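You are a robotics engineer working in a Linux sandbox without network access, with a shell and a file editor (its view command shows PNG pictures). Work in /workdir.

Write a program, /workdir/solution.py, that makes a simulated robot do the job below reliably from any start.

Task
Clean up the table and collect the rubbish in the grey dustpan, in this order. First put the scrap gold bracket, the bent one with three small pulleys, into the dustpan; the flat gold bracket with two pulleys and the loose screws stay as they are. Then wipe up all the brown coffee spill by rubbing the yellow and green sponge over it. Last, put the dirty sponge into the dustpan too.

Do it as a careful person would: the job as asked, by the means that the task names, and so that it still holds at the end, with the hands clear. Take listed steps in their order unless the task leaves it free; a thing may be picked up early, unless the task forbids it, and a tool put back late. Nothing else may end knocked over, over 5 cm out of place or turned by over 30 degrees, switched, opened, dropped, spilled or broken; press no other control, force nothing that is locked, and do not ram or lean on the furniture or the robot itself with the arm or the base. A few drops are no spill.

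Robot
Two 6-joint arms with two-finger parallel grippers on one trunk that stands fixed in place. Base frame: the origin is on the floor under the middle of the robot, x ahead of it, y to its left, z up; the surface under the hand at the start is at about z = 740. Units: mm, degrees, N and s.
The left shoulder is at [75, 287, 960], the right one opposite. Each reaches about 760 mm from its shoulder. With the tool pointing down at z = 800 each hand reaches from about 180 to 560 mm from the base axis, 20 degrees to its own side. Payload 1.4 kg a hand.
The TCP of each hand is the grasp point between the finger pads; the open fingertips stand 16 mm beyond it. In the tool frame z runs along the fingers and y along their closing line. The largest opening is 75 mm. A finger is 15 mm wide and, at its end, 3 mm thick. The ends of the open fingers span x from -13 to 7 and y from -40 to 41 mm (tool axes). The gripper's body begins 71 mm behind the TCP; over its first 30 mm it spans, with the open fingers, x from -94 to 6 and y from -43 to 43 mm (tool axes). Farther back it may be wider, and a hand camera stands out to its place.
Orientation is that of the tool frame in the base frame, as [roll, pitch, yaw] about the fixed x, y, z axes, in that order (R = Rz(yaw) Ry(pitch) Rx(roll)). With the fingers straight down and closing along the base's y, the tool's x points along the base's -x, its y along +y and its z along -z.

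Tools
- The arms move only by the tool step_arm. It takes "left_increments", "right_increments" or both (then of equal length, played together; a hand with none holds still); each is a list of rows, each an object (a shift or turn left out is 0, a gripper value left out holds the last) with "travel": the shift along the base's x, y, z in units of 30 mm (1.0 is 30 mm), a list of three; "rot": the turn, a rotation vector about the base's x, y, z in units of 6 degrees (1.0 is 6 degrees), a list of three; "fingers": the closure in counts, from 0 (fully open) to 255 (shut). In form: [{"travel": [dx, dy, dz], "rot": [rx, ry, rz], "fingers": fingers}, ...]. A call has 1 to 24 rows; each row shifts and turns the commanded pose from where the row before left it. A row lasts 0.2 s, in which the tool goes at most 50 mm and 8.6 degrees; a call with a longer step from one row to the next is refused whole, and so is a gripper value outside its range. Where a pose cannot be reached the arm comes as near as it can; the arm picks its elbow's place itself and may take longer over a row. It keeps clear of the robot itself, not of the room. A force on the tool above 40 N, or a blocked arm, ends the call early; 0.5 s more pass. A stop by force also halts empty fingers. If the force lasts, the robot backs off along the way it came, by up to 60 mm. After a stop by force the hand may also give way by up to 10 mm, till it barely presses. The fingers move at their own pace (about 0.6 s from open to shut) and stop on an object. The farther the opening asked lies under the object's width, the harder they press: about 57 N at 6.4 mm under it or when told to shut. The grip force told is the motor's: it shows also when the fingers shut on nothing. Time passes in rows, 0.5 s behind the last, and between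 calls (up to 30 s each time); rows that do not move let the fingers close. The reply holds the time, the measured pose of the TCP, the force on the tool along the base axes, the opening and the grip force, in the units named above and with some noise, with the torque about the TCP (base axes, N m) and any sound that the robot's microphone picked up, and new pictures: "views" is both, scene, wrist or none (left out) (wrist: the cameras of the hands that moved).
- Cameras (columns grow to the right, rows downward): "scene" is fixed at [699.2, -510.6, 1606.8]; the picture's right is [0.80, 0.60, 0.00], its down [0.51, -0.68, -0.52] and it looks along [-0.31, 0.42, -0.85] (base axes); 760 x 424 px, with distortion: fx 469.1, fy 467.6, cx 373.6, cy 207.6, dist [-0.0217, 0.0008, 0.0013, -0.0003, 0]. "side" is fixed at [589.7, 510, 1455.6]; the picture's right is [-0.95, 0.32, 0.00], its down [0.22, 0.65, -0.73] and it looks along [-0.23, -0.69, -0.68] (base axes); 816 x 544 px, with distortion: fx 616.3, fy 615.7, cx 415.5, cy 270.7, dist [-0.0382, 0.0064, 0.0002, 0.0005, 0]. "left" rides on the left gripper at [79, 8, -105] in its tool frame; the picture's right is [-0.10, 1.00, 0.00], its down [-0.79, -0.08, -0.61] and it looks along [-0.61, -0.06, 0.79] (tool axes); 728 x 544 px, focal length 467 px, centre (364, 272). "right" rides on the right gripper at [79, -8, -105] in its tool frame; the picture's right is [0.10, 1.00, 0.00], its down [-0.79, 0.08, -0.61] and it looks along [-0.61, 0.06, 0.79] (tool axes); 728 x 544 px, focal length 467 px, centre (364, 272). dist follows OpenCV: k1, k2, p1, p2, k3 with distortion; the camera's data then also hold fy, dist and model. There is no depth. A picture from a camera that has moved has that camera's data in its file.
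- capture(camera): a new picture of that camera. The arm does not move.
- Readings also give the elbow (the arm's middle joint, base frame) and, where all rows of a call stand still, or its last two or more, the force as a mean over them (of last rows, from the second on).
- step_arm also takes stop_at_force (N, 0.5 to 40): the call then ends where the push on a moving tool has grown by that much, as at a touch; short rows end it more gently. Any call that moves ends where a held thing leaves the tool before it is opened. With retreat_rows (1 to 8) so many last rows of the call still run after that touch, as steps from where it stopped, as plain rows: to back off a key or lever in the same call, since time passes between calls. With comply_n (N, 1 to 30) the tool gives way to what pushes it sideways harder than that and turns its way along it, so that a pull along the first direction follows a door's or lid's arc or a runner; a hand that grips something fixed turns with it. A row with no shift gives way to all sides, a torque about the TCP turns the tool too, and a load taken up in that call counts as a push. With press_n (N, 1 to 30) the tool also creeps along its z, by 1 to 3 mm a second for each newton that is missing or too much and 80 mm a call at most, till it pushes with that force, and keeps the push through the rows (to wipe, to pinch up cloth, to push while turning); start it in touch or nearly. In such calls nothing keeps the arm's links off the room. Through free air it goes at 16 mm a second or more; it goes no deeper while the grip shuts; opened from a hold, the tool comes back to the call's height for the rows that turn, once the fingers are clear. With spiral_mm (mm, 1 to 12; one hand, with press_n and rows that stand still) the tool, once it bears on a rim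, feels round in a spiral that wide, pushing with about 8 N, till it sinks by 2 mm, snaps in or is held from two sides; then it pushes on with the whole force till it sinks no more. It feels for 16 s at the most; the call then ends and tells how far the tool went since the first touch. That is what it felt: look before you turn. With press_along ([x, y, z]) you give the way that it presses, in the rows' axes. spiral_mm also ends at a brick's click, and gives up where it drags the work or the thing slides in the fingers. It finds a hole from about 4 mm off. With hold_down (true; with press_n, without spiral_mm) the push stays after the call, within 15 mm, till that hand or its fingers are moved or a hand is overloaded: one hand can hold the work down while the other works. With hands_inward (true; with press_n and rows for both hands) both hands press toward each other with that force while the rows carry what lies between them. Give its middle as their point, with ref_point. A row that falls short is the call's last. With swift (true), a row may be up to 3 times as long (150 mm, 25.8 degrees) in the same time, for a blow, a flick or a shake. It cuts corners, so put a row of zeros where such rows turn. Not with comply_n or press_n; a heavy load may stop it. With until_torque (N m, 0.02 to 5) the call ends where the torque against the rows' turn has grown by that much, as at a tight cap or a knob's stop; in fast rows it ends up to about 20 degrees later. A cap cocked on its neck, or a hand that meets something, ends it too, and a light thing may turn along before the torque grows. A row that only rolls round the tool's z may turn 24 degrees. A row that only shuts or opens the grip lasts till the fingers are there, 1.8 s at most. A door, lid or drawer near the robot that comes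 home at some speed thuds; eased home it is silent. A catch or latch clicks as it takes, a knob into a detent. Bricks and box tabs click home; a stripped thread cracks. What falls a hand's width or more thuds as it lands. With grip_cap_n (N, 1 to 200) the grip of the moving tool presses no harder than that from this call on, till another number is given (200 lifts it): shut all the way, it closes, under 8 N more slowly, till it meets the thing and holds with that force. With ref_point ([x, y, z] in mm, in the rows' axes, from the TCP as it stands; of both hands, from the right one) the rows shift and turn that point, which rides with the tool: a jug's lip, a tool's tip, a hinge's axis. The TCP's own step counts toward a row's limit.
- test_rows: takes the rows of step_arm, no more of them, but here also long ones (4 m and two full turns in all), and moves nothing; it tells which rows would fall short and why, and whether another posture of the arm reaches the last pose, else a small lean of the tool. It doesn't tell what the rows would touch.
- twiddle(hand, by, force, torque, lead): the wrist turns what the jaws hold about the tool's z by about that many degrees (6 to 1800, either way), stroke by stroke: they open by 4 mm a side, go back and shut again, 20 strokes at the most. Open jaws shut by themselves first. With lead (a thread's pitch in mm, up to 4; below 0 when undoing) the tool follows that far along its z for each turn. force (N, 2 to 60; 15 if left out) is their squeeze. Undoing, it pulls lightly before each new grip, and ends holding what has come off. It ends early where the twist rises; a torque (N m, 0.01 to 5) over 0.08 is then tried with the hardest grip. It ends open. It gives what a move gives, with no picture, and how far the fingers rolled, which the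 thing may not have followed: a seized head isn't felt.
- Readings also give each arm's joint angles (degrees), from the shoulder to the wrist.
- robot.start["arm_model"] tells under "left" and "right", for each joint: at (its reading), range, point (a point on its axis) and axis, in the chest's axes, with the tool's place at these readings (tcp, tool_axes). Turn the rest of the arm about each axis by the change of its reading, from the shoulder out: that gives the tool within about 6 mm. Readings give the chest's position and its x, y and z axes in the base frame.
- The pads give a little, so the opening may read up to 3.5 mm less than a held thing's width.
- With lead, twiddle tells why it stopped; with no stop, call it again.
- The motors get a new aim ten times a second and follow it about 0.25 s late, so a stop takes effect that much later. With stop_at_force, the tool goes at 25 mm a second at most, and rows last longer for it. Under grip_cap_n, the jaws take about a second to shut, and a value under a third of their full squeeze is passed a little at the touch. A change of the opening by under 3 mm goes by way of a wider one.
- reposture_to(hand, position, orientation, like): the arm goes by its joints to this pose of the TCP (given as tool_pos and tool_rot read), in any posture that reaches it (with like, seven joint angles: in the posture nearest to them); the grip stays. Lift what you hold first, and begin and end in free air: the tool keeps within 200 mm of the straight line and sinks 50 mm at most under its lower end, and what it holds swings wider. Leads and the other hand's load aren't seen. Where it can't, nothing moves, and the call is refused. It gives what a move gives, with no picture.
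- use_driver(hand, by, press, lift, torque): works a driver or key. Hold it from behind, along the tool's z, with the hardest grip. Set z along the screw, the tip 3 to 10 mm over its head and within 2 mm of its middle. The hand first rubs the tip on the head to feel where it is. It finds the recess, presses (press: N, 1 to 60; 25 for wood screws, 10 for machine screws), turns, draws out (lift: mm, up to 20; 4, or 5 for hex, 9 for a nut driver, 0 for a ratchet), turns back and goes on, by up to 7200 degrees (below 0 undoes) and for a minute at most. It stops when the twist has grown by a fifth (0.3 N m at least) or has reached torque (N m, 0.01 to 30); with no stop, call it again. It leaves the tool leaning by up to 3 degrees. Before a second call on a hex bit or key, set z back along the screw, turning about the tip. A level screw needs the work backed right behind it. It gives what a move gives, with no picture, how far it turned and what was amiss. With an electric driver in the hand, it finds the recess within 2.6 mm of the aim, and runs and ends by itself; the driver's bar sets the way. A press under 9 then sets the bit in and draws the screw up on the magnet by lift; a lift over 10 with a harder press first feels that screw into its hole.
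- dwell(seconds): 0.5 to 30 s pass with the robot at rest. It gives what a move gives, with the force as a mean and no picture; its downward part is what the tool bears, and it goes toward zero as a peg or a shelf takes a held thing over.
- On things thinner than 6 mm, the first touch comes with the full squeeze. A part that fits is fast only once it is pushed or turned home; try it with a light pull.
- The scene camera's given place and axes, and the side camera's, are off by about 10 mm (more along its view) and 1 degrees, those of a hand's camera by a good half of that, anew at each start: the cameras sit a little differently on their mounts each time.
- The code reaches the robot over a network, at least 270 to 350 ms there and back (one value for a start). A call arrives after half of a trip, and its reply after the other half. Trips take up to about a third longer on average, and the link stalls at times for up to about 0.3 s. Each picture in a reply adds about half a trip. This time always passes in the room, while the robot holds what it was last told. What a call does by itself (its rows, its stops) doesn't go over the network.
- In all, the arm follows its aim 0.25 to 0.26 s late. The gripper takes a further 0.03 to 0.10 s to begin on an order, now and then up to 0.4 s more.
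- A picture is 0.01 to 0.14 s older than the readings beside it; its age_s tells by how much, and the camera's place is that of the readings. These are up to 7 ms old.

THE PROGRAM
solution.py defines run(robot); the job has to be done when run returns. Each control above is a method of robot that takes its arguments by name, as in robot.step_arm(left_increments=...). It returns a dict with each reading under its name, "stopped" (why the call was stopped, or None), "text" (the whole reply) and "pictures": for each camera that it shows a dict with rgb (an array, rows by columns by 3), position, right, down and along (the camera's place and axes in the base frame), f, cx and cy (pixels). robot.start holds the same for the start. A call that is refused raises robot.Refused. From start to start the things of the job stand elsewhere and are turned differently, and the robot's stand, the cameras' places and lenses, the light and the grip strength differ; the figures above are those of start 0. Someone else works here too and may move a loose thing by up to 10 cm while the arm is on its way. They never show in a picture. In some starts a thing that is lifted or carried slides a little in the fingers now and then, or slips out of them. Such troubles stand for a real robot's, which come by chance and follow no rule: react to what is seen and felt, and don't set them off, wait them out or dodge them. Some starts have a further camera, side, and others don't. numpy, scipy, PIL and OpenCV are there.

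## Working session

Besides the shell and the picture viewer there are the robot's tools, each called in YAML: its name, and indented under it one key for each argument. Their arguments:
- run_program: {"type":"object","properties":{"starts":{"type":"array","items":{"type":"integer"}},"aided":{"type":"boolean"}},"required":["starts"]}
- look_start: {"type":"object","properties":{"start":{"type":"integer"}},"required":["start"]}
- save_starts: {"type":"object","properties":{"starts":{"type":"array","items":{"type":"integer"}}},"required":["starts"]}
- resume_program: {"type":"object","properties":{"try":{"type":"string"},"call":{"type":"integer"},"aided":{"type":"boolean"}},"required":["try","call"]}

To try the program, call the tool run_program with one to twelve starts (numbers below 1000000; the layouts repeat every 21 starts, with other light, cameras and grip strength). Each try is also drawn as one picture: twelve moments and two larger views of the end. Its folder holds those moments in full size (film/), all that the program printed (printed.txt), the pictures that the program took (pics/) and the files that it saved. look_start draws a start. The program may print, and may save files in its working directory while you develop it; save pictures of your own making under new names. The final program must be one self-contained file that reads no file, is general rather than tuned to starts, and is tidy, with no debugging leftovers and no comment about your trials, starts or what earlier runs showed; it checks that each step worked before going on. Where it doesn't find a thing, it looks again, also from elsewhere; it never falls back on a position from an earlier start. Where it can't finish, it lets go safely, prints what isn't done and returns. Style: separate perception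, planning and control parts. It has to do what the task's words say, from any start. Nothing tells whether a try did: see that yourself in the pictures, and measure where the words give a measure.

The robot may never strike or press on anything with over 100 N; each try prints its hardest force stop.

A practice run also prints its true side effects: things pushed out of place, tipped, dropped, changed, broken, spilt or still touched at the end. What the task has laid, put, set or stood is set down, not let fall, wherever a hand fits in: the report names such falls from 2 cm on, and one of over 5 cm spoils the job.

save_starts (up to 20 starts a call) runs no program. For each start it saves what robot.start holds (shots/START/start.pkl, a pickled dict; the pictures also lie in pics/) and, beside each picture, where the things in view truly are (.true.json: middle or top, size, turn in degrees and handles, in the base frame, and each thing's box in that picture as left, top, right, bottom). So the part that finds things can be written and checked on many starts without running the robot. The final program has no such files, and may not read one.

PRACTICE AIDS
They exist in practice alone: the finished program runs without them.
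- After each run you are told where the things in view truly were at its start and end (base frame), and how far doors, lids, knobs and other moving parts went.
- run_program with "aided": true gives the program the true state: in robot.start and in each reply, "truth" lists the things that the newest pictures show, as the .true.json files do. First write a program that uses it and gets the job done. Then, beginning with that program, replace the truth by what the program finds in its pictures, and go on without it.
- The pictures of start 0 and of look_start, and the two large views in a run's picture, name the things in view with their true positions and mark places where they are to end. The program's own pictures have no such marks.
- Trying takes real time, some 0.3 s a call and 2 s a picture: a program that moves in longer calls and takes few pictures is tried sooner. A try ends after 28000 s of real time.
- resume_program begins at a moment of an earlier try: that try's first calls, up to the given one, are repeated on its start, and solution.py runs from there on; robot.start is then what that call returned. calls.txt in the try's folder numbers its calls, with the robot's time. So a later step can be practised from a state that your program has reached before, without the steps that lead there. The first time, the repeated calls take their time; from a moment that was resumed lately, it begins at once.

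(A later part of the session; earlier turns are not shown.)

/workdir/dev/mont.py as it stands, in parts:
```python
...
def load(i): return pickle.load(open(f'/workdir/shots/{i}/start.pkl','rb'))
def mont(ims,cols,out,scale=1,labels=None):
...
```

View /workdir/pics/m_scene.png

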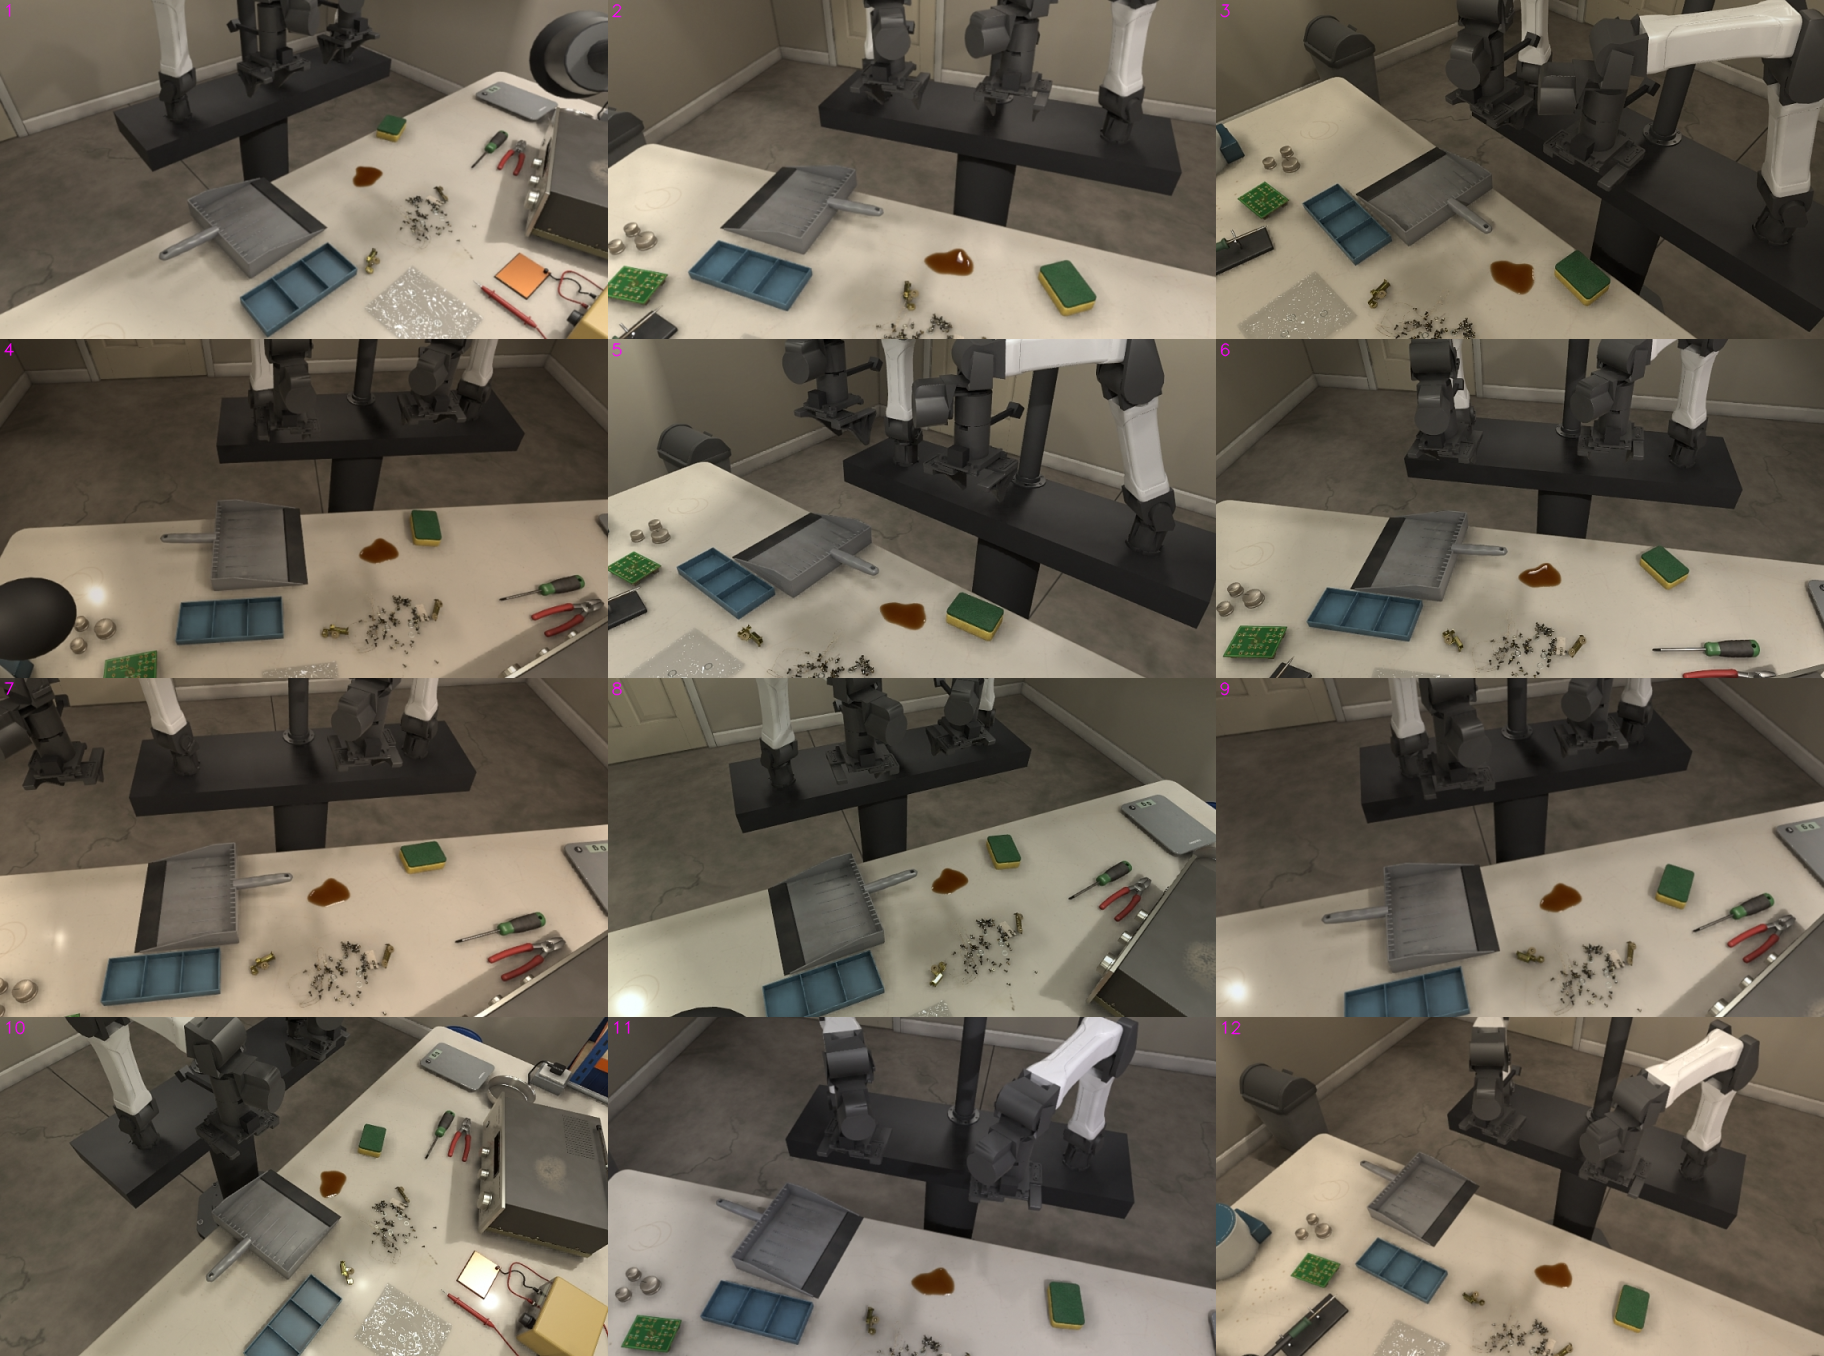

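View /workdir/pics/m_side.png

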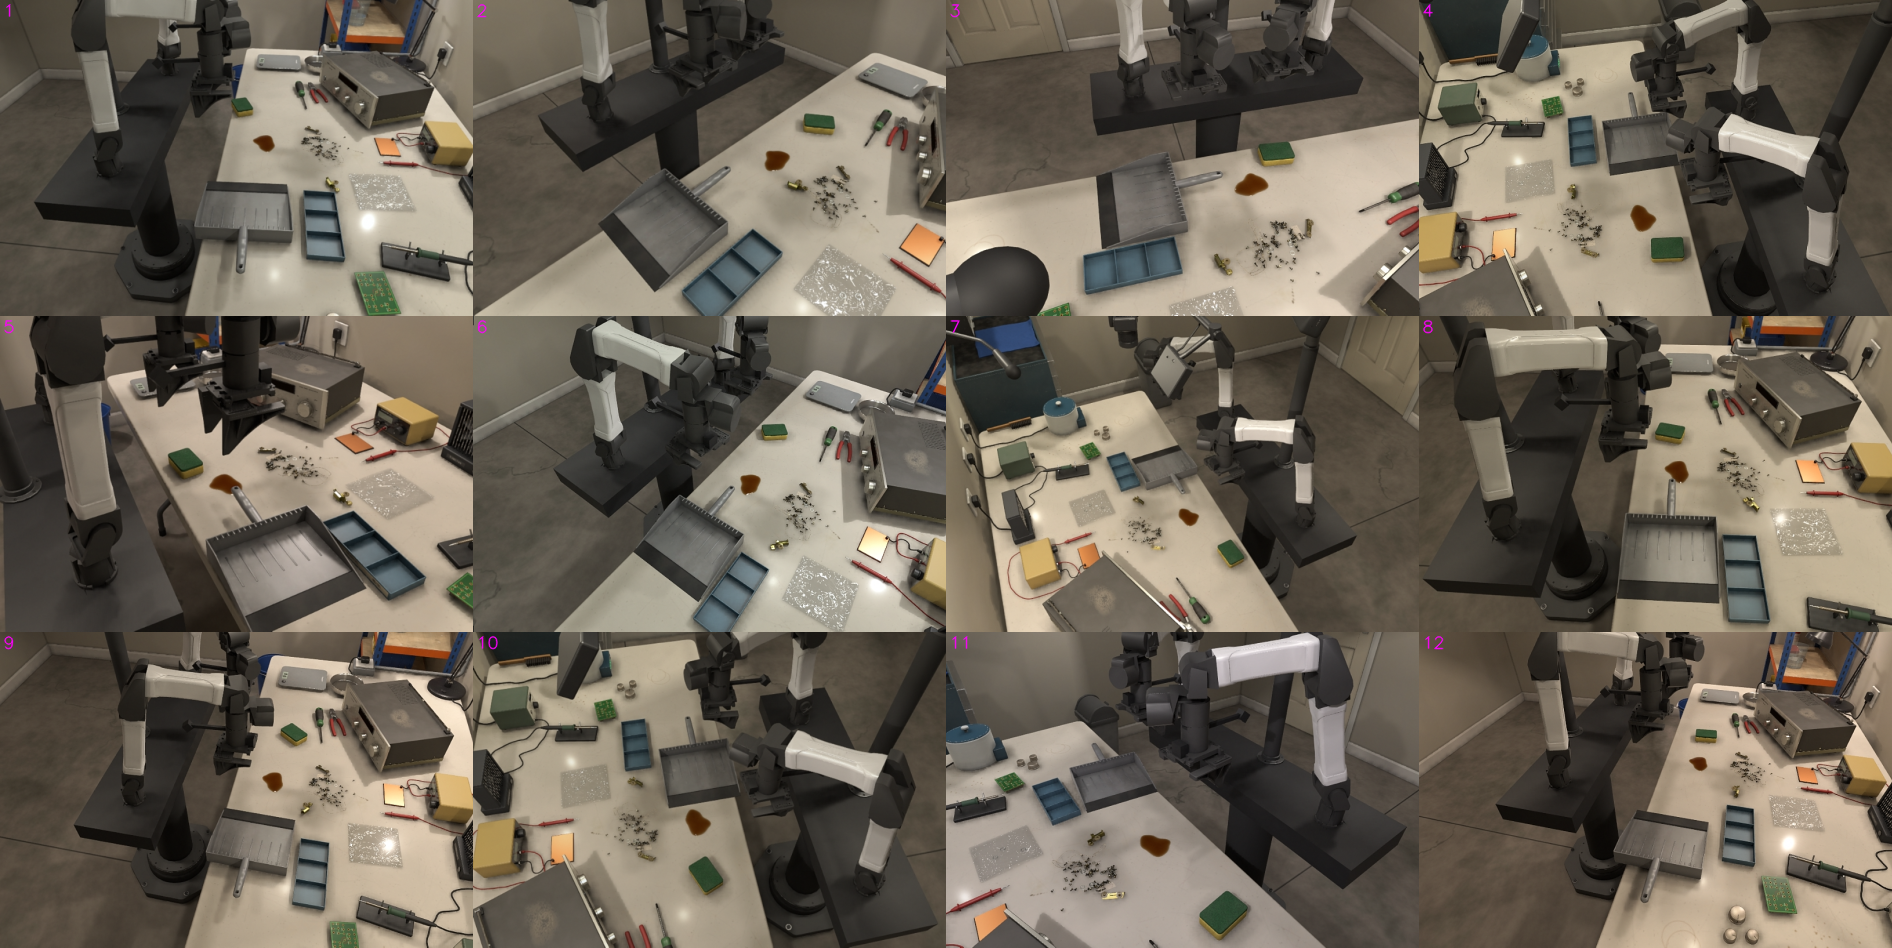

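```bash
cd /workdir && cat > dev/camerr.py <<'EOF'
import pickle, json, numpy as np, cv2, glob
from scipy.spatial.transform import Rotation as Ro
from scipy.optimize import least_squares
from mont import *
np.set_printoptions(precision=1,suppress=True,linewidth=200)
def proj(c,P):
    R=np.array([c['right'],c['down'],c['along']]); X=(P-c['position'])@R.T
    K=np.array([[c['f'],0,c['cx']],[0,c.get('fy',c['f']),c['cy']],[0,0,1.]])
    return cv2.projectPoints(X.reshape(-1,3),np.zeros(3),np.zeros(3),K,np.array(c.get('dist',np.zeros(5)),float))[0].reshape(P.shape[:-1]+(2,))
def ortho(c,z=740,res=2):
    xs=np.arange(250,800,res); ys=np.arange(-600,420,res)
    X,Y=np.meshgrid(xs,ys,indexing='ij')
    uv=proj(c,np.dstack([X,Y,X*0+z]).astype(float)).astype(np.float32)
    return cv2.remap(c['rgb'],uv[...,0],uv[...,1],cv2.INTER_LINEAR)
if __name__=='__main__':
    ims=[]
    for i in range(21):
        s=load(i)
        out=[]
        for cam in ('scene','side','left','right'):
            o=ortho(s['pictures'][cam])
            hsv=cv2.cvtColor(o,cv2.COLOR_RGB2HSV)
            m=((hsv[...,0]>5)&(hsv[...,0]<20)&(hsv[...,1]>150)&(hsv[...,2]>35)).astype(np.uint8); m[150:]=0; m[:,:240]=0;m[:,400:]=0
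            n,l,st,ce=cv2.connectedComponentsWithStats(m)
            if n>1:
                k=1+np.argmax(st[1:,4]); out.append((cam,int(250+2*ce[k][1]),int(-600+2*ce[k][0]),int(st[k,4]*4),int(st[k,3]*2),int(st[k,2]*2)))
            if i in (1,2,18): ims.append(o)
        print(i,out)
    mont(ims,4,'pics/m_ortho.png',0.95)
EOF
cd dev && mkdir -p pics && python3 camerr.py
```

```text
0 [('scene', 466, 10, 4216, 72, 92), ('side', 461, 25, 4588, 76, 96), ('left', 461, 5, 4480, 72, 94), ('right', 449, 9, 3208, 68, 90)]
1 [('scene', 440, 30, 4560, 74, 94), ('side', 474, 22, 4192, 72, 90), ('left', 440, 31, 4088, 68, 92), ('right', 446, 44, 1604, 64, 72)]
2 [('scene', 453, 23, 4208, 74, 96), ('side', 460, 33, 4684, 74, 96), ('left', 438, 15, 4324, 72, 96), ('right', 441, 31, 1272, 56, 56)]
3 [('scene', 398, -27, 4592, 74, 94), ('side', 407, -18, 4412, 72, 92), ('left', 415, -14, 4404, 72, 94), ('right', 420, -35, 3288, 74, 96)]
4 [('scene', 458, -22, 4468, 74, 94), ('side', 452, -41, 4636, 74, 94), ('left', 477, -29, 3760, 78, 70), ('right', 469, -16, 3060, 72, 100)]
5 [('scene', 422, -42, 4260, 70, 92), ('side', 410, -13, 3892, 76, 86), ('left', 423, -55, 5096, 80, 100), ('right', 403, -26, 3516, 72, 94)]
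6 [('scene', 428, -16, 3844, 72, 92), ('side', 402, -23, 4516, 74, 96), ('left', 409, -36, 3756, 70, 96), ('right', 408, -20, 3388, 74, 92)]
7 [('scene', 394, 7, 4616, 74, 96), ('side', 414, 41, 4316, 70, 92), ('left', 422, 11, 4700, 74, 96)]
8 [('scene', 475, 6, 4472, 72, 94), ('side', 466, 31, 4592, 74, 94), ('left', 500, -1, 5024, 82, 90), ('right', 450, 23, 2260, 70, 82)]
9 [('scene', 458, -26, 4328, 70, 92), ('side', 464, -8, 4684, 74, 96), ('left', 461, -20, 4424, 74, 92), ('right', 469, -6, 3252, 76, 98)]
10 [('scene', 443, -40, 4400, 74, 94), ('side', 465, -20, 4300, 72, 92), ('left', 458, -28, 3772, 72, 72), ('right', 438, -43, 2492, 68, 90)]
11 [('scene', 440, 1, 4044, 70, 92), ('side', 405, 22, 4412, 72, 94), ('left', 405, 2, 4660, 72, 96), ('right', 391, 0, 2412, 66, 90)]
12 [('scene', 465, 68, 4204, 70, 92), ('side', 461, 74, 4588, 76, 94), ('left', 458, 70, 4536, 74, 94), ('right', 439, 68, 2972, 72, 90)]
13 [('scene', 454, 14, 4544, 74, 94), ('side', 478, 22, 4128, 70, 92), ('left', 483, 0, 4972, 78, 96)]
14 [('scene', 474, -23, 4544, 74, 94), ('side', 465, -39, 4404, 72, 94), ('left', 473, -37, 2088, 72, 46), ('right', 488, -42, 1364, 52, 48)]
15 [('scene', 405, 22, 4604, 74, 96), ('side', 416, 22, 4564, 76, 96), ('left', 453, -2, 5436, 86, 100), ('right', 417, 21, 3012, 74, 96)]
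16 [('scene', 456, 20, 4468, 74, 96), ('side', 463, 5, 4332, 72, 92), ('left', 469, 22, 4404, 72, 92)]
17 [('scene', 455, 23, 4108, 76, 98), ('side', 464, 5, 4560, 74, 94), ('left', 471, 8, 5076, 78, 100), ('right', 491, 45, 2240, 72, 72)]
18 [('scene', 460, 21, 4556, 74, 96), ('side', 475, 16, 4228, 70, 92), ('left', 475, -14, 4700, 76, 96), ('right', 449, 54, 4028, 78, 104)]
19 [('scene', 415, 27, 4632, 76, 96), ('side', 427, -3, 4704, 74, 98), ('left', 409, 9, 4640, 72, 98), ('right', 438, 53, 3928, 80, 104)]
20 [('scene', 482, 1, 4180, 70, 92), ('side', 460, 17, 4300, 72, 92), ('left', 448, 28, 4472, 74, 94), ('right', 473, 23, 2904, 76, 98)]
```

View /workdir/dev/pics/m_ortho.png

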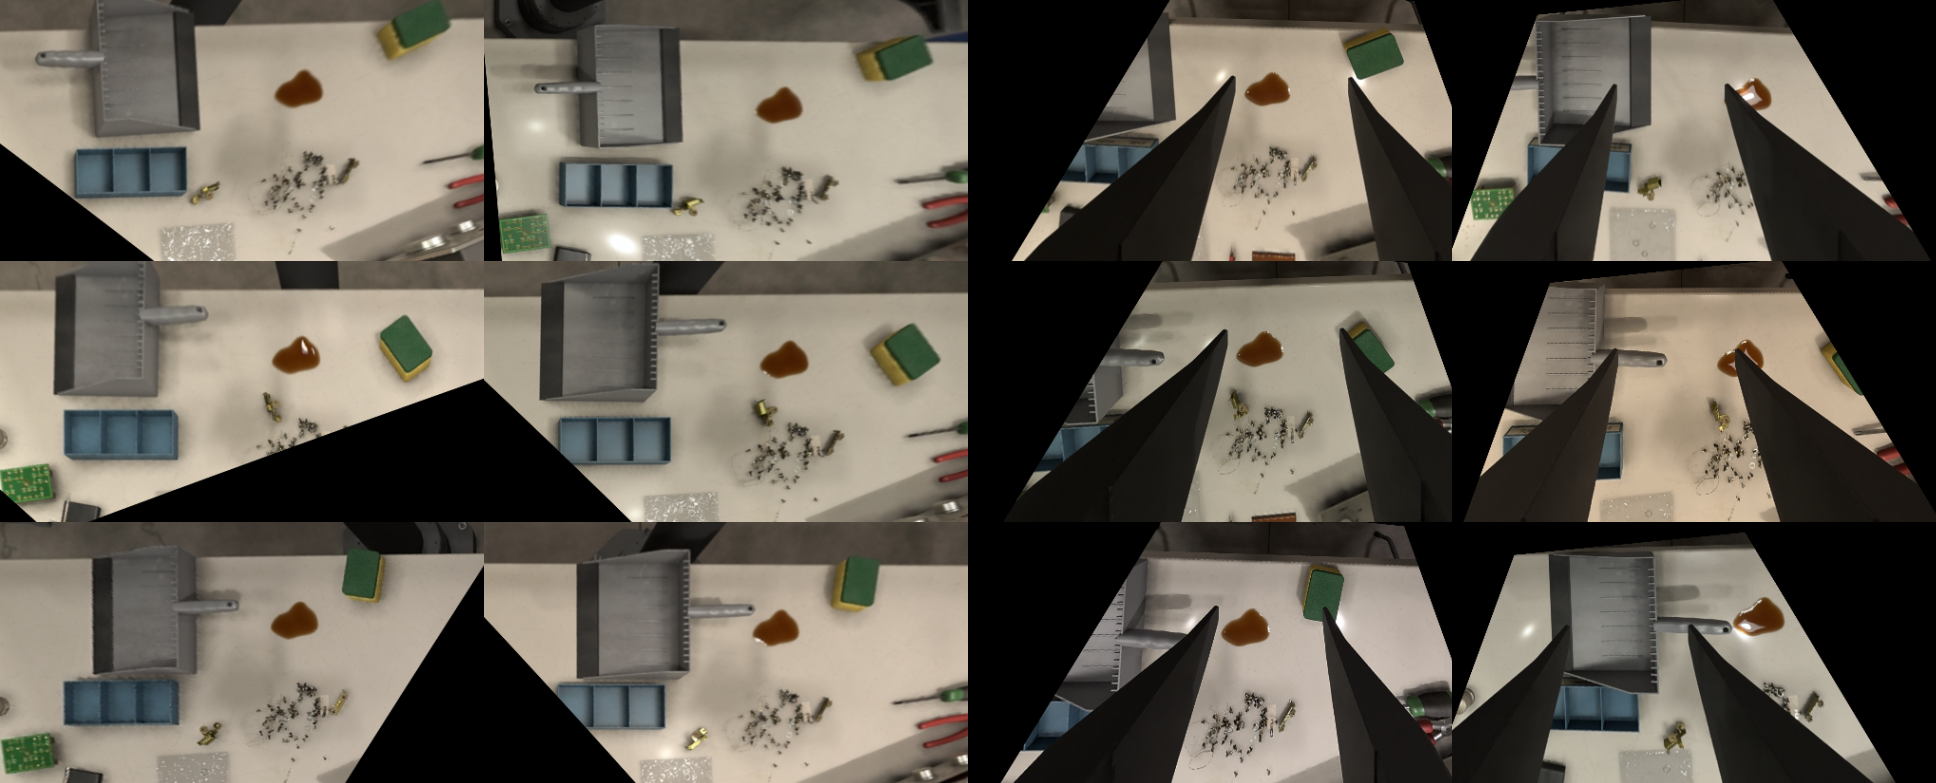

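```bash
cd /workdir && cat > dev/base.py <<'EOF'
import numpy as np, pickle, cv2, time
from scipy.spatial.transform import Rotation as Ro
from scipy.optimize import least_squares
np.set_printoptions(precision=1,suppress=True,linewidth=200)
DOWN=np.diag([-1.,1,-1])
def rz(a): return Ro.from_euler('z',a,degrees=True).as_matrix()
def ry(a): return Ro.from_euler('y',a,degrees=True).as_matrix()
def rx(a): return Ro.from_euler('x',a,degrees=True).as_matrix()
class Kin:
    def __init__(s,start,h):
        m=start['arm_model'][h]; o=np.array(start['chest position'])
        ix=[0,1,3,4,5,6]
        s.at=np.array(m['at'])[ix]; s.rng=np.array(m['range'])[ix]; s.pt=np.array(m['point'])[ix]+o; s.ax=np.array(m['axis'])[ix]
        s.ax/=np.linalg.norm(s.ax,axis=1)[:,None]
        s.tcp=np.array(m['tcp'])+o; s.R=np.array(m['tool_axes']).T
    def fk(s,q):
        p=s.tcp.copy(); R=s.R.copy()
        for i in range(5,-1,-1):
            T=cv2.Rodrigues(s.ax[i]*np.radians(q[i]-s.at[i]))[0]
            p=T@(p-s.pt[i])+s.pt[i]; R=T@R
        return p,R
    def ik(s,p,R,q0=None):
        def f(q):
            a,b=s.fk(q); return np.r_[a-p,200*cv2.Rodrigues(b@R.T)[0].ravel()]
        r=least_squares(f,s.at if q0 is None else q0,bounds=s.rng.T)
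        return r.x,np.linalg.norm(r.fun)
    def az(s,p): return np.degrees(np.arctan2(p[1]-s.pt[0,1],p[0]-s.pt[0,0]))
    def ori(s,p,tilt,roll): return rz(s.az(p))@ry(-tilt)@rz(roll)@DOWN
LOG=[]
class Arm:
    def __init__(s,robot,h):
        s.r=robot; s.h=h; s.k=Kin(robot.start,h); s.upd(robot.start); s.cp=s.p.copy(); s.cR=s.R.copy()
    def upd(s,o):
        h=s.h; s.o=o; s.p=np.array(o[h+'_tool_pos']); s.R=Ro.from_euler('xyz',o[h+'_tool_rot'],degrees=True).as_matrix()
        s.f=np.array(o[h+'_ft_force']); s.w=o[h+'_width']; s.q=np.array(o[h+'_joint angles'])[[0,1,3,4,5,6]]
    def rows(s,rows,tag='',**kw):
        o=s.r.step_arm(**{s.h+'_increments':rows},**kw); s.upd(o)
        for r in rows:
            s.cp=s.cp+30*np.array(r.get('travel',[0,0,0.])); s.cR=Ro.from_rotvec(6*np.array(r.get('rot',[0,0,0.])),degrees=True).as_matrix()@s.cR
        print(tag,s.h,'t',o['t'],'p',s.p,'err',s.p-s.cp,Ro.from_matrix(s.R@s.cR.T).as_rotvec(degrees=True),'f',s.f,'w',s.w,o[s.h+'_grip_force'],'q',s.q,o['stopped'])
        LOG.append((tag,o)); return o
    def go(s,p,R=None,step=25,fingers=None,hold=0,tag='',**kw):
        R=s.cR if R is None else R
        d=np.array(p,float)-s.cp; w=Ro.from_matrix(R@s.cR.T).as_rotvec(degrees=True)
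        n=int(max(1,np.ceil(np.linalg.norm(d)/step),np.ceil(np.linalg.norm(w)/7)))
        row={'travel':(d/n/30).tolist(),'rot':(w/n/6).tolist()}
        if fingers is not None: row['fingers']=fingers
        rows=[row]*n+[{}]*hold
        while len(rows)>24:
            k2={a:b for a,b in kw.items() if a!='views'}
            o=s.rows(rows[:24],tag,**k2); rows=rows[24:]
            if o['stopped']: return o
        return s.rows(rows,tag,**kw)
    def sync(s): s.cp=s.p.copy(); s.cR=s.R.copy()
def truth(o,name):
    T=o['truth']
    T=T['things'] if isinstance(T,dict) and 'things' in T else T
    for t in T:
        if t['name']==name: return t
def dump():
    pickle.dump(LOG,open('log.pkl','wb'))
EOF
cat > dev/e1.py <<'EOF'
def run(robot):
    print(type(robot.start['truth']), str(robot.start['truth'])[:300])
    LOG.append(('start',robot.start))
    R=Arm(robot,'right')
    try:
        b=np.array(truth(robot.start,'three pulley bracket')['centre'])
        o=R.rows([{}]); print(o['text']); print(o.keys())
        R.rows([{}])
        p=b+[-60,0,140]
        o=R.go(p,R.k.ori(p,30,0),views='both'); print(o['text'],o['pictures'].keys())
        R.rows([{}]);R.rows([{}])
        p=b+[-20,0,90]
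        R.go(p,R.k.ori(p,30,90),views='both')
        R.rows([{}]);R.rows([{}])
        for k in range(6): R.go(R.cp+[0,0,-2])
        for k in range(6): R.go(R.cp+[0,0,2])
        for k in range(4): R.go(R.cp+[0,2,0])
        for k in range(4): R.go(R.cp+[0,-2,0])
        p=b+[-10,0,60]
        R.go(p,R.k.ori(p,28,100),views='both')
        p=b+[-60,0,120]
        R.go(p,R.k.ori(p,30,90))
        R.go(p,R.k.ori(p,30,0))
        R.go(p,R.k.ori(p,30,-90))
        p=b+[-10,0,60]
        R.go(p,R.k.ori(p,28,-100),views='both')
        o=robot.capture(camera='side'); print(o.keys(), o['text'])
        o=robot.test_rows(right_increments=[{'travel':[5,0,0]}]); print(o)
    finally: dump()
EOF
cat dev/base.py dev/e1.py > solution.py
```

```text
(no output)
```

run_program:
  starts: [0]
  aided: true

```text
start 0: the program ran to its end; ended at 47 s after 35 calls; force stops 0; side effects: dust sponge was laid on the spill, not wiped over it; picture: runs/003_start0/film.png
truly, at the start (base frame, mm): three pulley bracket middle [679.0, -134.0, 753.0], turned -74.0 degrees; dustpan middle [445.0, -232.0, 772.0], turned -90.0 degrees; sponge middle [451.0, 140.0, 756.0]; sorting tray middle [628.0, -335.0, 750.0], turned -90.0 degrees; dial cord pulley middle [670.0, -133.0, 756.0], turned to -0.0 degrees (shut 0.0, open 360.0); snapped dial cord middle [647.0, -46.0, 751.0]; dial cord pulley middle [679.0, -128.0, 747.0], turned to -0.0 degrees (shut 0.0, open 360.0); dial cord pulley middle [620.0, 122.0, 749.0], turned to -0.0 degrees (shut 0.0, open 360.0); dial cord pulley middle [674.0, -113.0, 744.0], turned to 0.0 degrees (shut 0.0, open 360.0); 13 mm flat washer middle [623.0, 29.0, 740.0], turned -39.0 degrees; two pulley bracket middle [629.0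, 110.0, 746.0], turned -90.0 degrees
truly, at the end (base frame, mm): three pulley bracket middle [679.0, -134.0, 753.0], turned -74.0 degrees; dustpan middle [445.0, -232.0, 772.0], turned -90.0 degrees; sponge middle [451.0, 140.0, 756.0]; dial cord pulley middle [670.0, -133.0, 756.0], turned to -0.0 degrees (shut 0.0, open 360.0); dial cord pulley middle [679.0, -128.0, 747.0], turned to -0.0 degrees (shut 0.0, open 360.0); dial cord pulley middle [674.0, -113.0, 744.0], turned to 0.0 degrees (shut 0.0, open 360.0); snapped dial cord middle [647.0, -46.0, 751.0]; snapped dial cord middle [700.0, -48.0, 748.0]; dial cord spring middle [664.0, -27.0, 742.0], turned -19.0 degrees; bagged pot washer middle [772.0, -172.0, 741.0], turned -90.0 degrees; 12.8 mm crowned washer middle [664.0, -4.0, 740.0], turned -56.0 degrees; 6 mm hex nut middle [709.0, 0.0, 741.0], turned -80.0 degrees; zip bag middle [814.0, -192.0, 742.0], its own corners [[737.0, -272.0, 744.0], [898.0, -263.0, 745.0], [890.0, -114.0, 743.0], [730.0, -122.0, 745.0]], 100% lying open; 13 mm flat washer middle [623.0, 29.0, 740.0], turned -39.0 degrees; bagged pot washer middle [819.0, -208.0, 741.0], turned -90.0 degrees; 12.4 mm flat washer middle [683.0, 43.0, 740.0], turned -90.0 degrees
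truly, parts that move: dial cord pulley turns from 0 (shut) to 360 (open) degrees: -0 at the start, -0 to -0 on the way, -0 at the end; dial cord pulley turns from 0 (shut) to 360 (open) degrees: -0 at the start, -0 to -0 on the way, -0 at the end; dial cord pulley turns from 0 (shut) to 360 (open) degrees: -0 at the start, -0 to -0 on the way, -0 at the end; dial cord pulley turns from 0 (shut) to 360 (open) degrees: 0 at the start, 0 to 0 on the way, 0 at the end
ot_top_z': [740.0, 804.0], 'handles': [[445.0, -113.0, 789.0]]}, {'name': 'sponge', 'centre': [451.0, 140.0, 756.0], 'corners': [[504.0, 132.0, 769.0], [478.0, 186.0, 757.0], [398.0, 148.0, 743.0], [424.0, 94.0, 757.0]], 'top_z': 772.0}, {'name': 'dial cord pulley', 'centre': [670.0, -133.0, 756.0], 'moves': 'turns', 'axis': [-0.01, 0.0, 1.0], 'pivot': [670.0, -133.0, 754.0], 'now': -0.0, 'shut_open': [0.0, 360.0]}, {'name': 'dial cord pulley', 'centre': [679.0, -128.0, 747.0], 'moves': 'turns', 'axis': [-1.0, 0.01, -0.01], 'pivot': [680.0, -128.0, 747.0], 'now': -0.0, 'shut_open': [0.0, 360.0]}, {'name': 'dial cord pulley', 'centre': [674.0, -113.0, 744.0], 'moves': 'turns', 'axis': [0.01, 0.0, -1.0], 'pivot': [674.0, -113.0, 746.0], 'now': 0.0, 'shut_open': [0.0, 360.0]}, {'name': 'snapped dial cord', 'centre': [647.0, -46.0, 751.0], 'corners': [[710.0, -74.0, 743.0], [614.0, -18.0, 763.0], [584.0, -34.0, 768.0], [675.0, -93.0, 745.0]], 'top_z': 768.0}, {'name': 'snapped dial cord', 'centre': [700.0, -48.0, 748.0], 'corners': [[720.0, -69.0, 753.0], [676.0, -29.0, 742.0], [676.0, -29.0, 742.0], [716.0, -78.0, 750.0]], 'top_z': 754.0}, {'name': 'dial cord spring', 'centre': [664.0, -27.0, 742.0], 'size': [24.0, 4.0, 4.0], 'yaw': -19.0, 'tilt': 0, 'foot_top_z': [740.0, 744.0]}, {'name': 'bagged pot washer', 'centre':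 [772.0, -172.0, 741.0], 'size': [14.0, 14.0, 1.0], 'yaw': -90.0, 'tilt': 0, 'foot_top_z': [740.0, 741.0]}, {'name': '12.8 mm crowned washer', 'centre': [664.0, -4.0, 740.0], 'size': [13.0, 12.0, 1.0], 'yaw': -56.0, 'tilt': 0, 'foot_top_z': [740.0, 741.0]}, {'name': '6 mm hex nut', 'centre': [709.0, 0.0, 741.0], 'size': [7.0, 6.0, 2.0], 'yaw': -80.0, 'tilt': 0, 'foot_top_z': [740.0, 742.0]}, {'name': 'zip bag', 'centre': [814.0, -192.0, 742.0], 'corners': [[898.0, -263.0, 745.0], [890.0, -114.0, 743.0], [730.0, -122.0, 745.0], [737.0, -272.0, 744.0]], 'top_z': 749.0, 'own_corners': [[737.0, -272.0, 744.0], [898.0, -263.0, 745.0], [890.0, -114.0, 743.0], [730.0, -122.0, 745.0]], 'lies_open': 1.0}, {'name': '13 mm flat washer', 'centre': [623.0, 29.0, 740.0], 'size': [13.0, 12.0, 1.0], 'yaw': -39.0, 'tilt': 0, 'foot_top_z': [740.0, 741.0]}, {'name': 'bagged pot washer', 'centre': [819.0, -208.0, 741.0], 'size': [14.0, 14.0, 1.0], 'yaw': -90.0, 'tilt': 0, 'foot_top_z': [740.0, 741.0]}, {'name': '12.4 mm flat washer', 'centre': [683.0, 43.0, 740.0], 'size': [12.0, 12.0, 1.0], 'yaw': -90.0, 'tilt': 0, 'foot_top_z': [740.0, 741.0]}], 'pictures': {}}
```

```bash
cd /workdir; ls runs/003_start0 runs/003_start0/pics; cut -c1-260 runs/003_start0/printed.txt | grep -v '^left_\|^chest'; head -5 runs/003_start0/calls.txt | cut -c1-200; cd dev; python3 -c "
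from mont import *
fs=sorted(glob.glob('../runs/003_start0/pics/*right.png'))
mont([cv2.imread(f)[...,::-1] for f in fs[-4:]],2,'../pics/a.png',1)"
```

```text
runs/003_start0:
calls.txt
film
film.png
log.pkl
pics
printed.txt
solution.py

runs/003_start0/pics:
000_left.json
000_left.png
000_right.json
000_right.png
000_scene.json
000_scene.png
000_side.json
000_side.png
003_right.json
003_right.png
003_scene.json
003_scene.png
006_right.json
006_right.png
006_scene.json
006_scene.png
033_right.json
033_right.png
033_scene.json
033_scene.png
038_right.json
038_right.png
038_scene.json
038_scene.png
039_side.json
039_side.png
<class 'list'> [{'name': 'three pulley bracket', 'centre': [679.0, -134.0, 753.0], 'size': [56.0, 27.0, 27.0], 'yaw': -74.0, 'tilt': 0, 'foot_top_z': [740.0, 767.0]}, {'name': 'dustpan', 'centre': [445.0, -232.0, 772.0], 'size': [343.0, 245.0, 64.0], 'yaw': -9
 right t 1.0 p [ 329.3 -215.1  994.5] err [ 0.  -0.2  0. ] [0. 0. 0.] f [-0.5  0.7  0.2] w 75.2 0.2 q [15.3 12.2 87.9 80.6 90.3 15.2] None
t: 1.0
right_tool_pos: [329.3, -215.1, 994.5]
right_tool_rot: [-179.5, -0.5, -179.9]
right_ft_force: [-0.5, 0.7, 0.2]
right_mean force: [-0.22, -0.21, 0.13]
right_moment: [0.0, -0.01, 0.01]
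right_width: 75.2
right_grip_force: 0.2
right_joint angles: [15.3, 12.2, 0.0, 87.9, 80.6, 90.3, 15.2]
right_elbow: [133.3, -279.2, 1218.7]
right joints allow a turn about the tool's z of: [100.0, -140.0]
dict_keys(['stopped', 'text', 't', 'left_tool_pos', 'left_tool_rot', 'left_ft_force', 'left_mean force', 'left_moment', 'left_width', 'left_grip_force', 'left_joint angles', 'left_elbow', 'right_tool_pos', 'right_tool_rot', 'right_ft_force', 'right_mean force'
 right t 2.0 p [ 329.3 -215.1  994.5] err [ 0.  -0.2  0. ] [0. 0. 0.] f [-0.3  0.1  0.4] w 75.2 0.2 q [15.3 12.2 87.9 80.6 90.3 15.2] None
 right t 5.5 p [ 614.2 -137.   895.2] err [-4.8 -3.   2.2] [-0.4  1.1 -0.6] f [-5.6 -1.4 -0.1] w 75.2 0.0 q [16.4 61.2 33.4 56.6 90.3  0.3] None
t: 5.5
right_tool_pos: [614.2, -137.0, 895.2]
right_tool_rot: [-179.9, 28.8, -164.0]
right_ft_force: [-5.6, -1.4, -0.1]
right_moment: [-0.06, 0.11, -0.08]
right_width: 75.2
right_grip_force: 0.0
right_joint angles: [16.4, 61.2, 0.0, 33.4, 56.6, 90.3, 0.3]
right_elbow: [300.0, -231.0, 1087.3]
right joints allow a turn about the tool's z of: [120.0, -120.0]
 right t 6.8 p [ 618.5 -135.6  899.1] err [-0.5 -1.6  6.1] [-0.1 -0.  -0.6] f [3.6 0.8 2.6] w 75.2 0.0 q [16.4 61.2 33.  55.8 90.3  0.4] None
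 right t 7.8 p [ 618.4 -135.6  898.9] err [-0.6 -1.6  5.9] [-0.1 -0.  -0.6] f [3.7 1.3 3.1] w 75.2 0.0 q [16.4 61.2 33.  55.8 90.3  0.3] None
 right t 11.2 p [ 659.1 -135.5  843.7] err [ 0.1 -1.5  0.7] [ 0.2  0.5 -0.5] f [ 7.3  3.  -0.1] w 75.2 0.0 q [ 20.   62.4  48.1  39.9  92.2 -85.5] None
 right t 12.6 p [ 658.9 -135.1  843.4] err [-0.1 -1.1  0.4] [ 0.2  0.5 -0.5] f [ 1.1  0.3 -0.2] w 75.2 0.0 q [ 20.   62.4  48.2  39.9  92.2 -85.4] None
 right t 13.6 p [ 658.9 -135.1  843.4] err [-0.1 -1.1  0.4] [ 0.2  0.5 -0.5] f [ 1.1  0.3 -0.3] w 75.2 0.0 q [ 20.   62.4  48.2  39.9  92.2 -85.4] None
 right t 14.7 p [ 659.8 -135.   843.6] err [ 0.8 -1.   2.6] [ 0.2  0.1 -0.3] f [2.9 1.4 3.2] w 75.2 0.1 q [ 20.   62.4  48.3  39.5  92.2 -85.7] None
 right t 15.7 p [ 659.9 -134.6  842.6] err [ 0.9 -0.6  3.6] [ 0.2  0.1 -0.3] f [6.2 1.5 1.3] w 75.2 0.1 q [ 20.   62.3  48.7  39.   92.2 -85.7] None
 right t 16.8 p [ 660.  -134.8  841.5] err [ 1.  -0.8  4.5] [ 0.3 -0.  -0.3] f [-3.2 -0.5  0.5] w 75.2 0.1 q [ 20.   62.3  49.   38.7  92.2 -85.7] None
 right t 17.9 p [ 660.5 -134.5  841.5] err [ 1.5 -0.5  6.5] [ 0.4 -0.2 -0.3] f [4.6 1.  1.5] w 75.2 0.1 q [ 20.   62.3  49.1  38.4  92.2 -85.7] None
 right t 18.9 p [ 659.9 -134.3  839.5] err [ 0.9 -0.3  6.5] [ 0.2 -0.1 -0.2] f [-5.5 -3.   1.4] w 75.2 0.0 q [ 20.1  62.3  49.5  38.1  92.2 -85.7] None
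 right t 20.0 p [ 661.1 -135.   840. ] err [ 2.1 -1.   9. ] [ 0.4 -0.4 -0.3] f [6.4 3.  2.8] w 75.2 0.1 q [ 20.   62.2  49.6  37.7  92.2 -85.7] None
 right t 21.1 p [ 660.8 -134.7  839.4] err [ 1.8 -0.7  6.4] [ 0.4 -0.3 -0.2] f [-2.4 -1.4  2. ] w 75.2 0.0 q [ 20.   62.3  49.6  37.7  92.2 -85.7] None
 right t 22.1 p [ 660.7 -134.4  839.6] err [ 1.7 -0.4  4.6] [ 0.4 -0.3 -0.2] f [-0.9  0.   1.1] w 75.2 0.1 q [ 20.1  62.3  49.6  37.7  92.2 -85.7] None
 right t 23.1 p [ 660.3 -134.6  839.6] err [ 1.3 -0.6  2.6] [ 0.3 -0.2 -0.2] f [2.9 1.2 0.5] w 75.2 0.2 q [ 20.1  62.3  49.6  37.9  92.2 -85.7] None
 right t 24.2 p [ 659.5 -135.4  838.6] err [ 0.5 -1.4 -0.4] [ 0.2  0.1 -0.3] f [-11.7  -4.9  -0.2] w 75.2 0.1 q [ 20.   62.4  49.5  38.3  92.2 -85.8] None
 right t 25.3 p [ 659.1 -134.9  838.8] err [ 0.1 -0.9 -2.2] [ 0.2  0.1 -0.2] f [-1.8 -1.4 -1.4] w 75.2 0.1 q [ 20.   62.3  49.5  38.4  92.2 -85.8] None
 right t 26.3 p [ 658.9 -134.7  840.3] err [-0.1 -0.7 -2.7] [ 0.1  0.2 -0.2] f [-3.7 -1.6 -0.5] w 75.2 0.0 q [ 20.   62.4  48.9  39.   92.2 -85.8] None
 right t 27.3 p [ 658.9 -133.6  841.6] err [-0.1 -1.6 -1.4] [ 0.1  0.2 -0.1] f [-5.3 -2.1 -0.5] w 75.2 0.1 q [ 20.2  62.5  48.5  39.3  92.2 -85.7] None
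 right t 28.4 p [ 659.3 -132.1  843.1] err [ 0.3 -2.1  0.1] [0.2 0.1 0. ] f [-4.  -2.  -0.5] w 75.2 0.0 q [ 20.3  62.5  48.2  39.5  92.3 -85.7] None
 right t 29.4 p [ 659.8 -130.4  845.1] err [ 0.8 -2.4  2.1] [ 0.1 -0.1  0.1] f [-5.2 -3.1 -0.2] w 75.2 0.0 q [ 20.4  62.6  47.7  39.8  92.3 -85.7] None
 right t 30.4 p [ 660.6 -127.4  848.6] err [ 1.6 -1.4  5.6] [ 0.2 -0.4  0.2] f [-5.1 -3.1  0.5] w 75.2 0.1 q [ 20.7  62.7  46.9  40.2  92.4 -85.7] None
 right t 31.4 p [ 660.8 -128.3  849. ] err [ 1.8 -0.3  6. ] [ 0.2 -0.4  0.2] f [1.1 0.7 1.5] w 75.2 0.0 q [ 20.6  62.6  47.   40.1  92.4 -85.7] None
 right t 32.4 p [ 660.3 -129.6  847.6] err [1.3 0.4 4.6] [ 0.2 -0.3  0.1] f [6.8 3.  0.1] w 75.2 0.1 q [ 20.5  62.5  47.4  40.   92.4 -85.7] None
 right t 33.5 p [ 659.9 -130.6  846.4] err [0.9 1.4 3.4] [ 0.1 -0.1  0. ] f [1.5 0.7 0.4] w 75.2 0.1 q [ 20.4  62.5  47.6  39.9  92.4 -85.7] None
 right t 34.5 p [ 658.2 -133.2  842.2] err [-0.8  0.8 -0.8] [-0.1  0.3 -0.1] f [4.8 2.3 1. ] w 75.2 0.1 q [ 20.3  62.3  48.6  39.5  92.4 -85.8] None
 right t 35.7 p [ 668.5 -132.8  818.8] err [-0.5  1.2  5.8] [ 0.1 -0.  -0.5] f [-12.4  -3.9   1.6] w 75.2 0.1 q [ 20.   67.4  44.   40.6  92.4 -95.4] None
 right t 37.6 p [ 623.3 -134.8  869.7] err [ 4.3 -0.8 -3.3] [-0.1  0.2  0.2] f [ 7.4  2.1 -1. ] w 75.2 0.1 q [ 21.3  50.1  65.4  34.8  92.3 -86. ] None
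 right t 41.1 p [ 619.9 -133.8  877.3] err [0.9 0.2 4.3] [-0.1 -0.2  0.3] f [-2.  -0.5  0.1] w 75.2 0.1 q [16.6 60.4 39.7 49.8 90.  -0.3] None
 right t 44.6 p [ 618.3 -134.1  865.1] err [-0.7 -0.1 -7.9] [-0.3  0.7  0.4] f [ 7.6  1.6 -0.5] w 75.2 0.0 q [11.5 49.7 66.8 34.4 87.5 85.3] None
 right t 46.2 p [ 669.3 -132.   820.1] err [0.3 2.  7.1] [ 0.2 -0.6  0.7] f [-10.5  -1.3   0.9] w 75.2 0.0 q [10.8 66.8 45.3 39.3 87.5 95.4] None
dict_keys(['stopped', 'text', 'taken', 'truth', 'pictures']) taken
{'stopped': None, 'text': 'right hand would fall short: row 1 (row 1: the arm is stretched; short by 130.0 mm and 0.0 degrees; no clear posture reaches the last pose from here)', 'right hand would fall short': 'row 1 (row 1: the arm is stretched; short by 130.
1 1.0 s step_arm
2 2.0 s step_arm
3 5.5 s step_arm
4 6.8 s step_arm
5 7.8 s step_arm
```

View /workdir/pics/a.png

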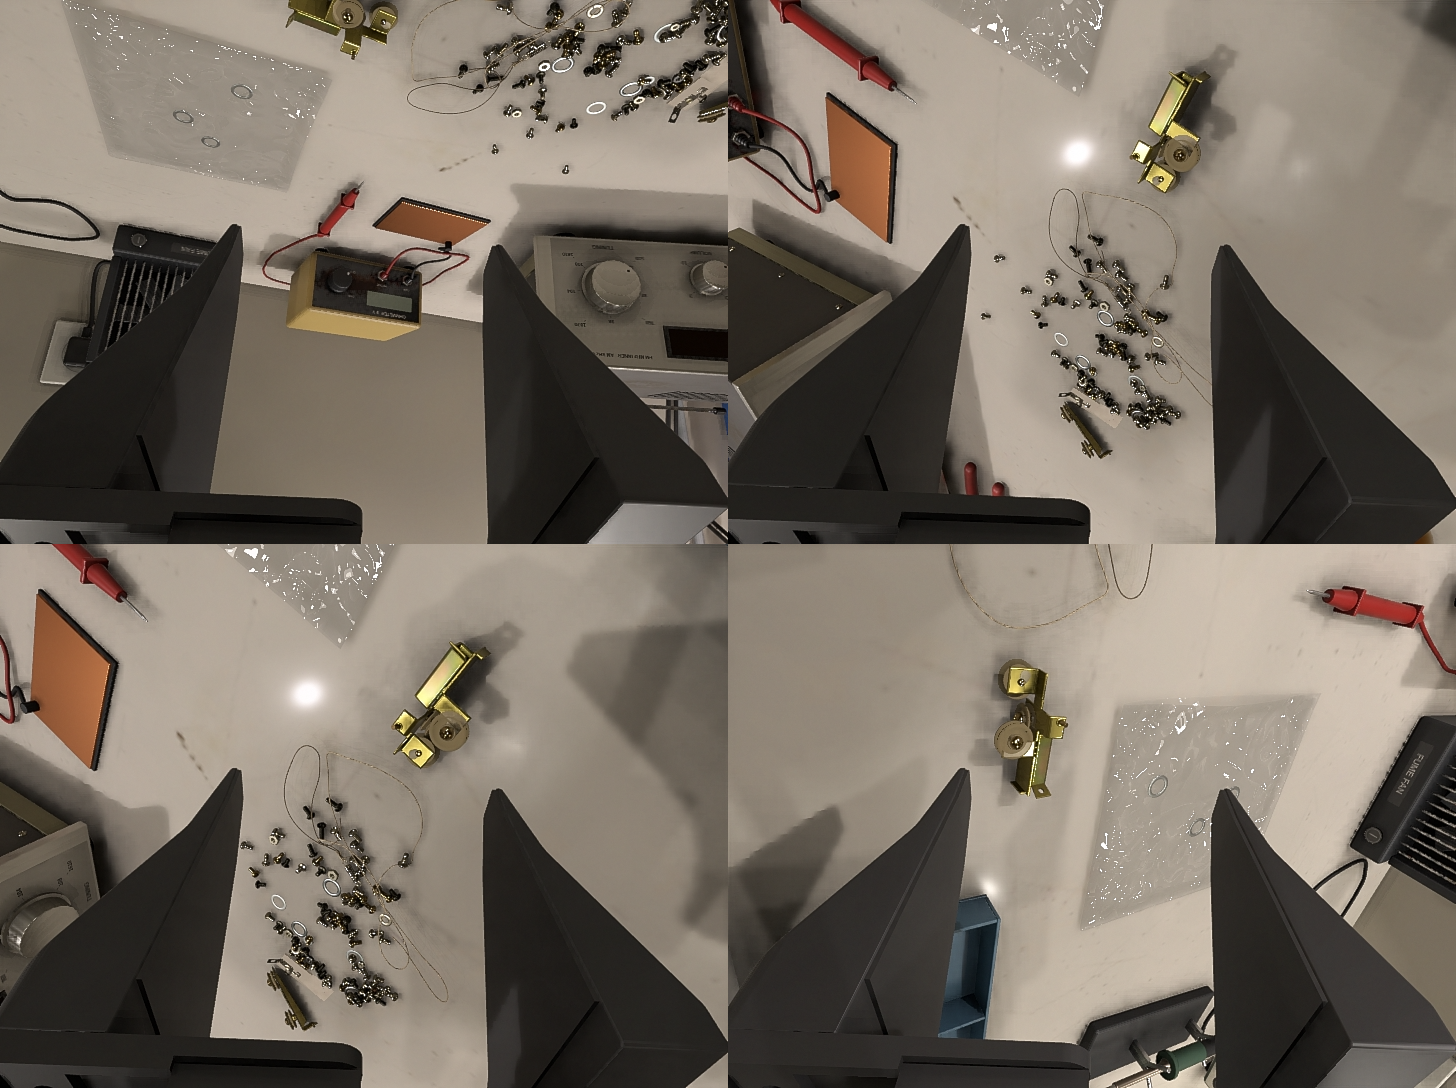

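```bash
cd /workdir/dev; cat > t.py <<'EOF'
from camerr import *
L=pickle.load(open('../runs/003_start0/log.pkl','rb'))
ims=[]
def draw(c,p,rot,sc=3,half=110):
    R=Ro.from_euler('xyz',rot,degrees=True).as_matrix(); p=np.array(p)
    im=cv2.resize((255*(c['rgb']/255.)**0.55).astype(np.uint8),None,fx=sc,fy=sc,interpolation=cv2.INTER_CUBIC)
    for q in [[0,0,0],[79,0,-105],[-44.5,0,-130]]:
        u=proj(c,np.array([p+R@q]))[0]*sc; cv2.circle(im,tuple(u.astype(int)),3,(255,0,0),-1)
    u=(proj(c,np.array([p+R@[0,0,-80]]))[0]*sc).astype(int)
    im=cv2.copyMakeBorder(im,400,400,400,400,0); u+=400
    return im[u[1]-half*sc:u[1]+half*sc,u[0]-half*sc:u[0]+half*sc]
for i,cam,h in [(5,'side','right'),(0,'side','left'),(1,'side','right'),(8,'side','right'),(16,'scene','left'),(20,'side','right')]:
    s=load(i); ims.append(draw(s['pictures'][cam],s[h+'_tool_pos'],s[h+'_tool_rot']))
mont(ims,3,'../pics/a.png',0.85)
EOF
python3 t.py
```

```text
(no output)
```

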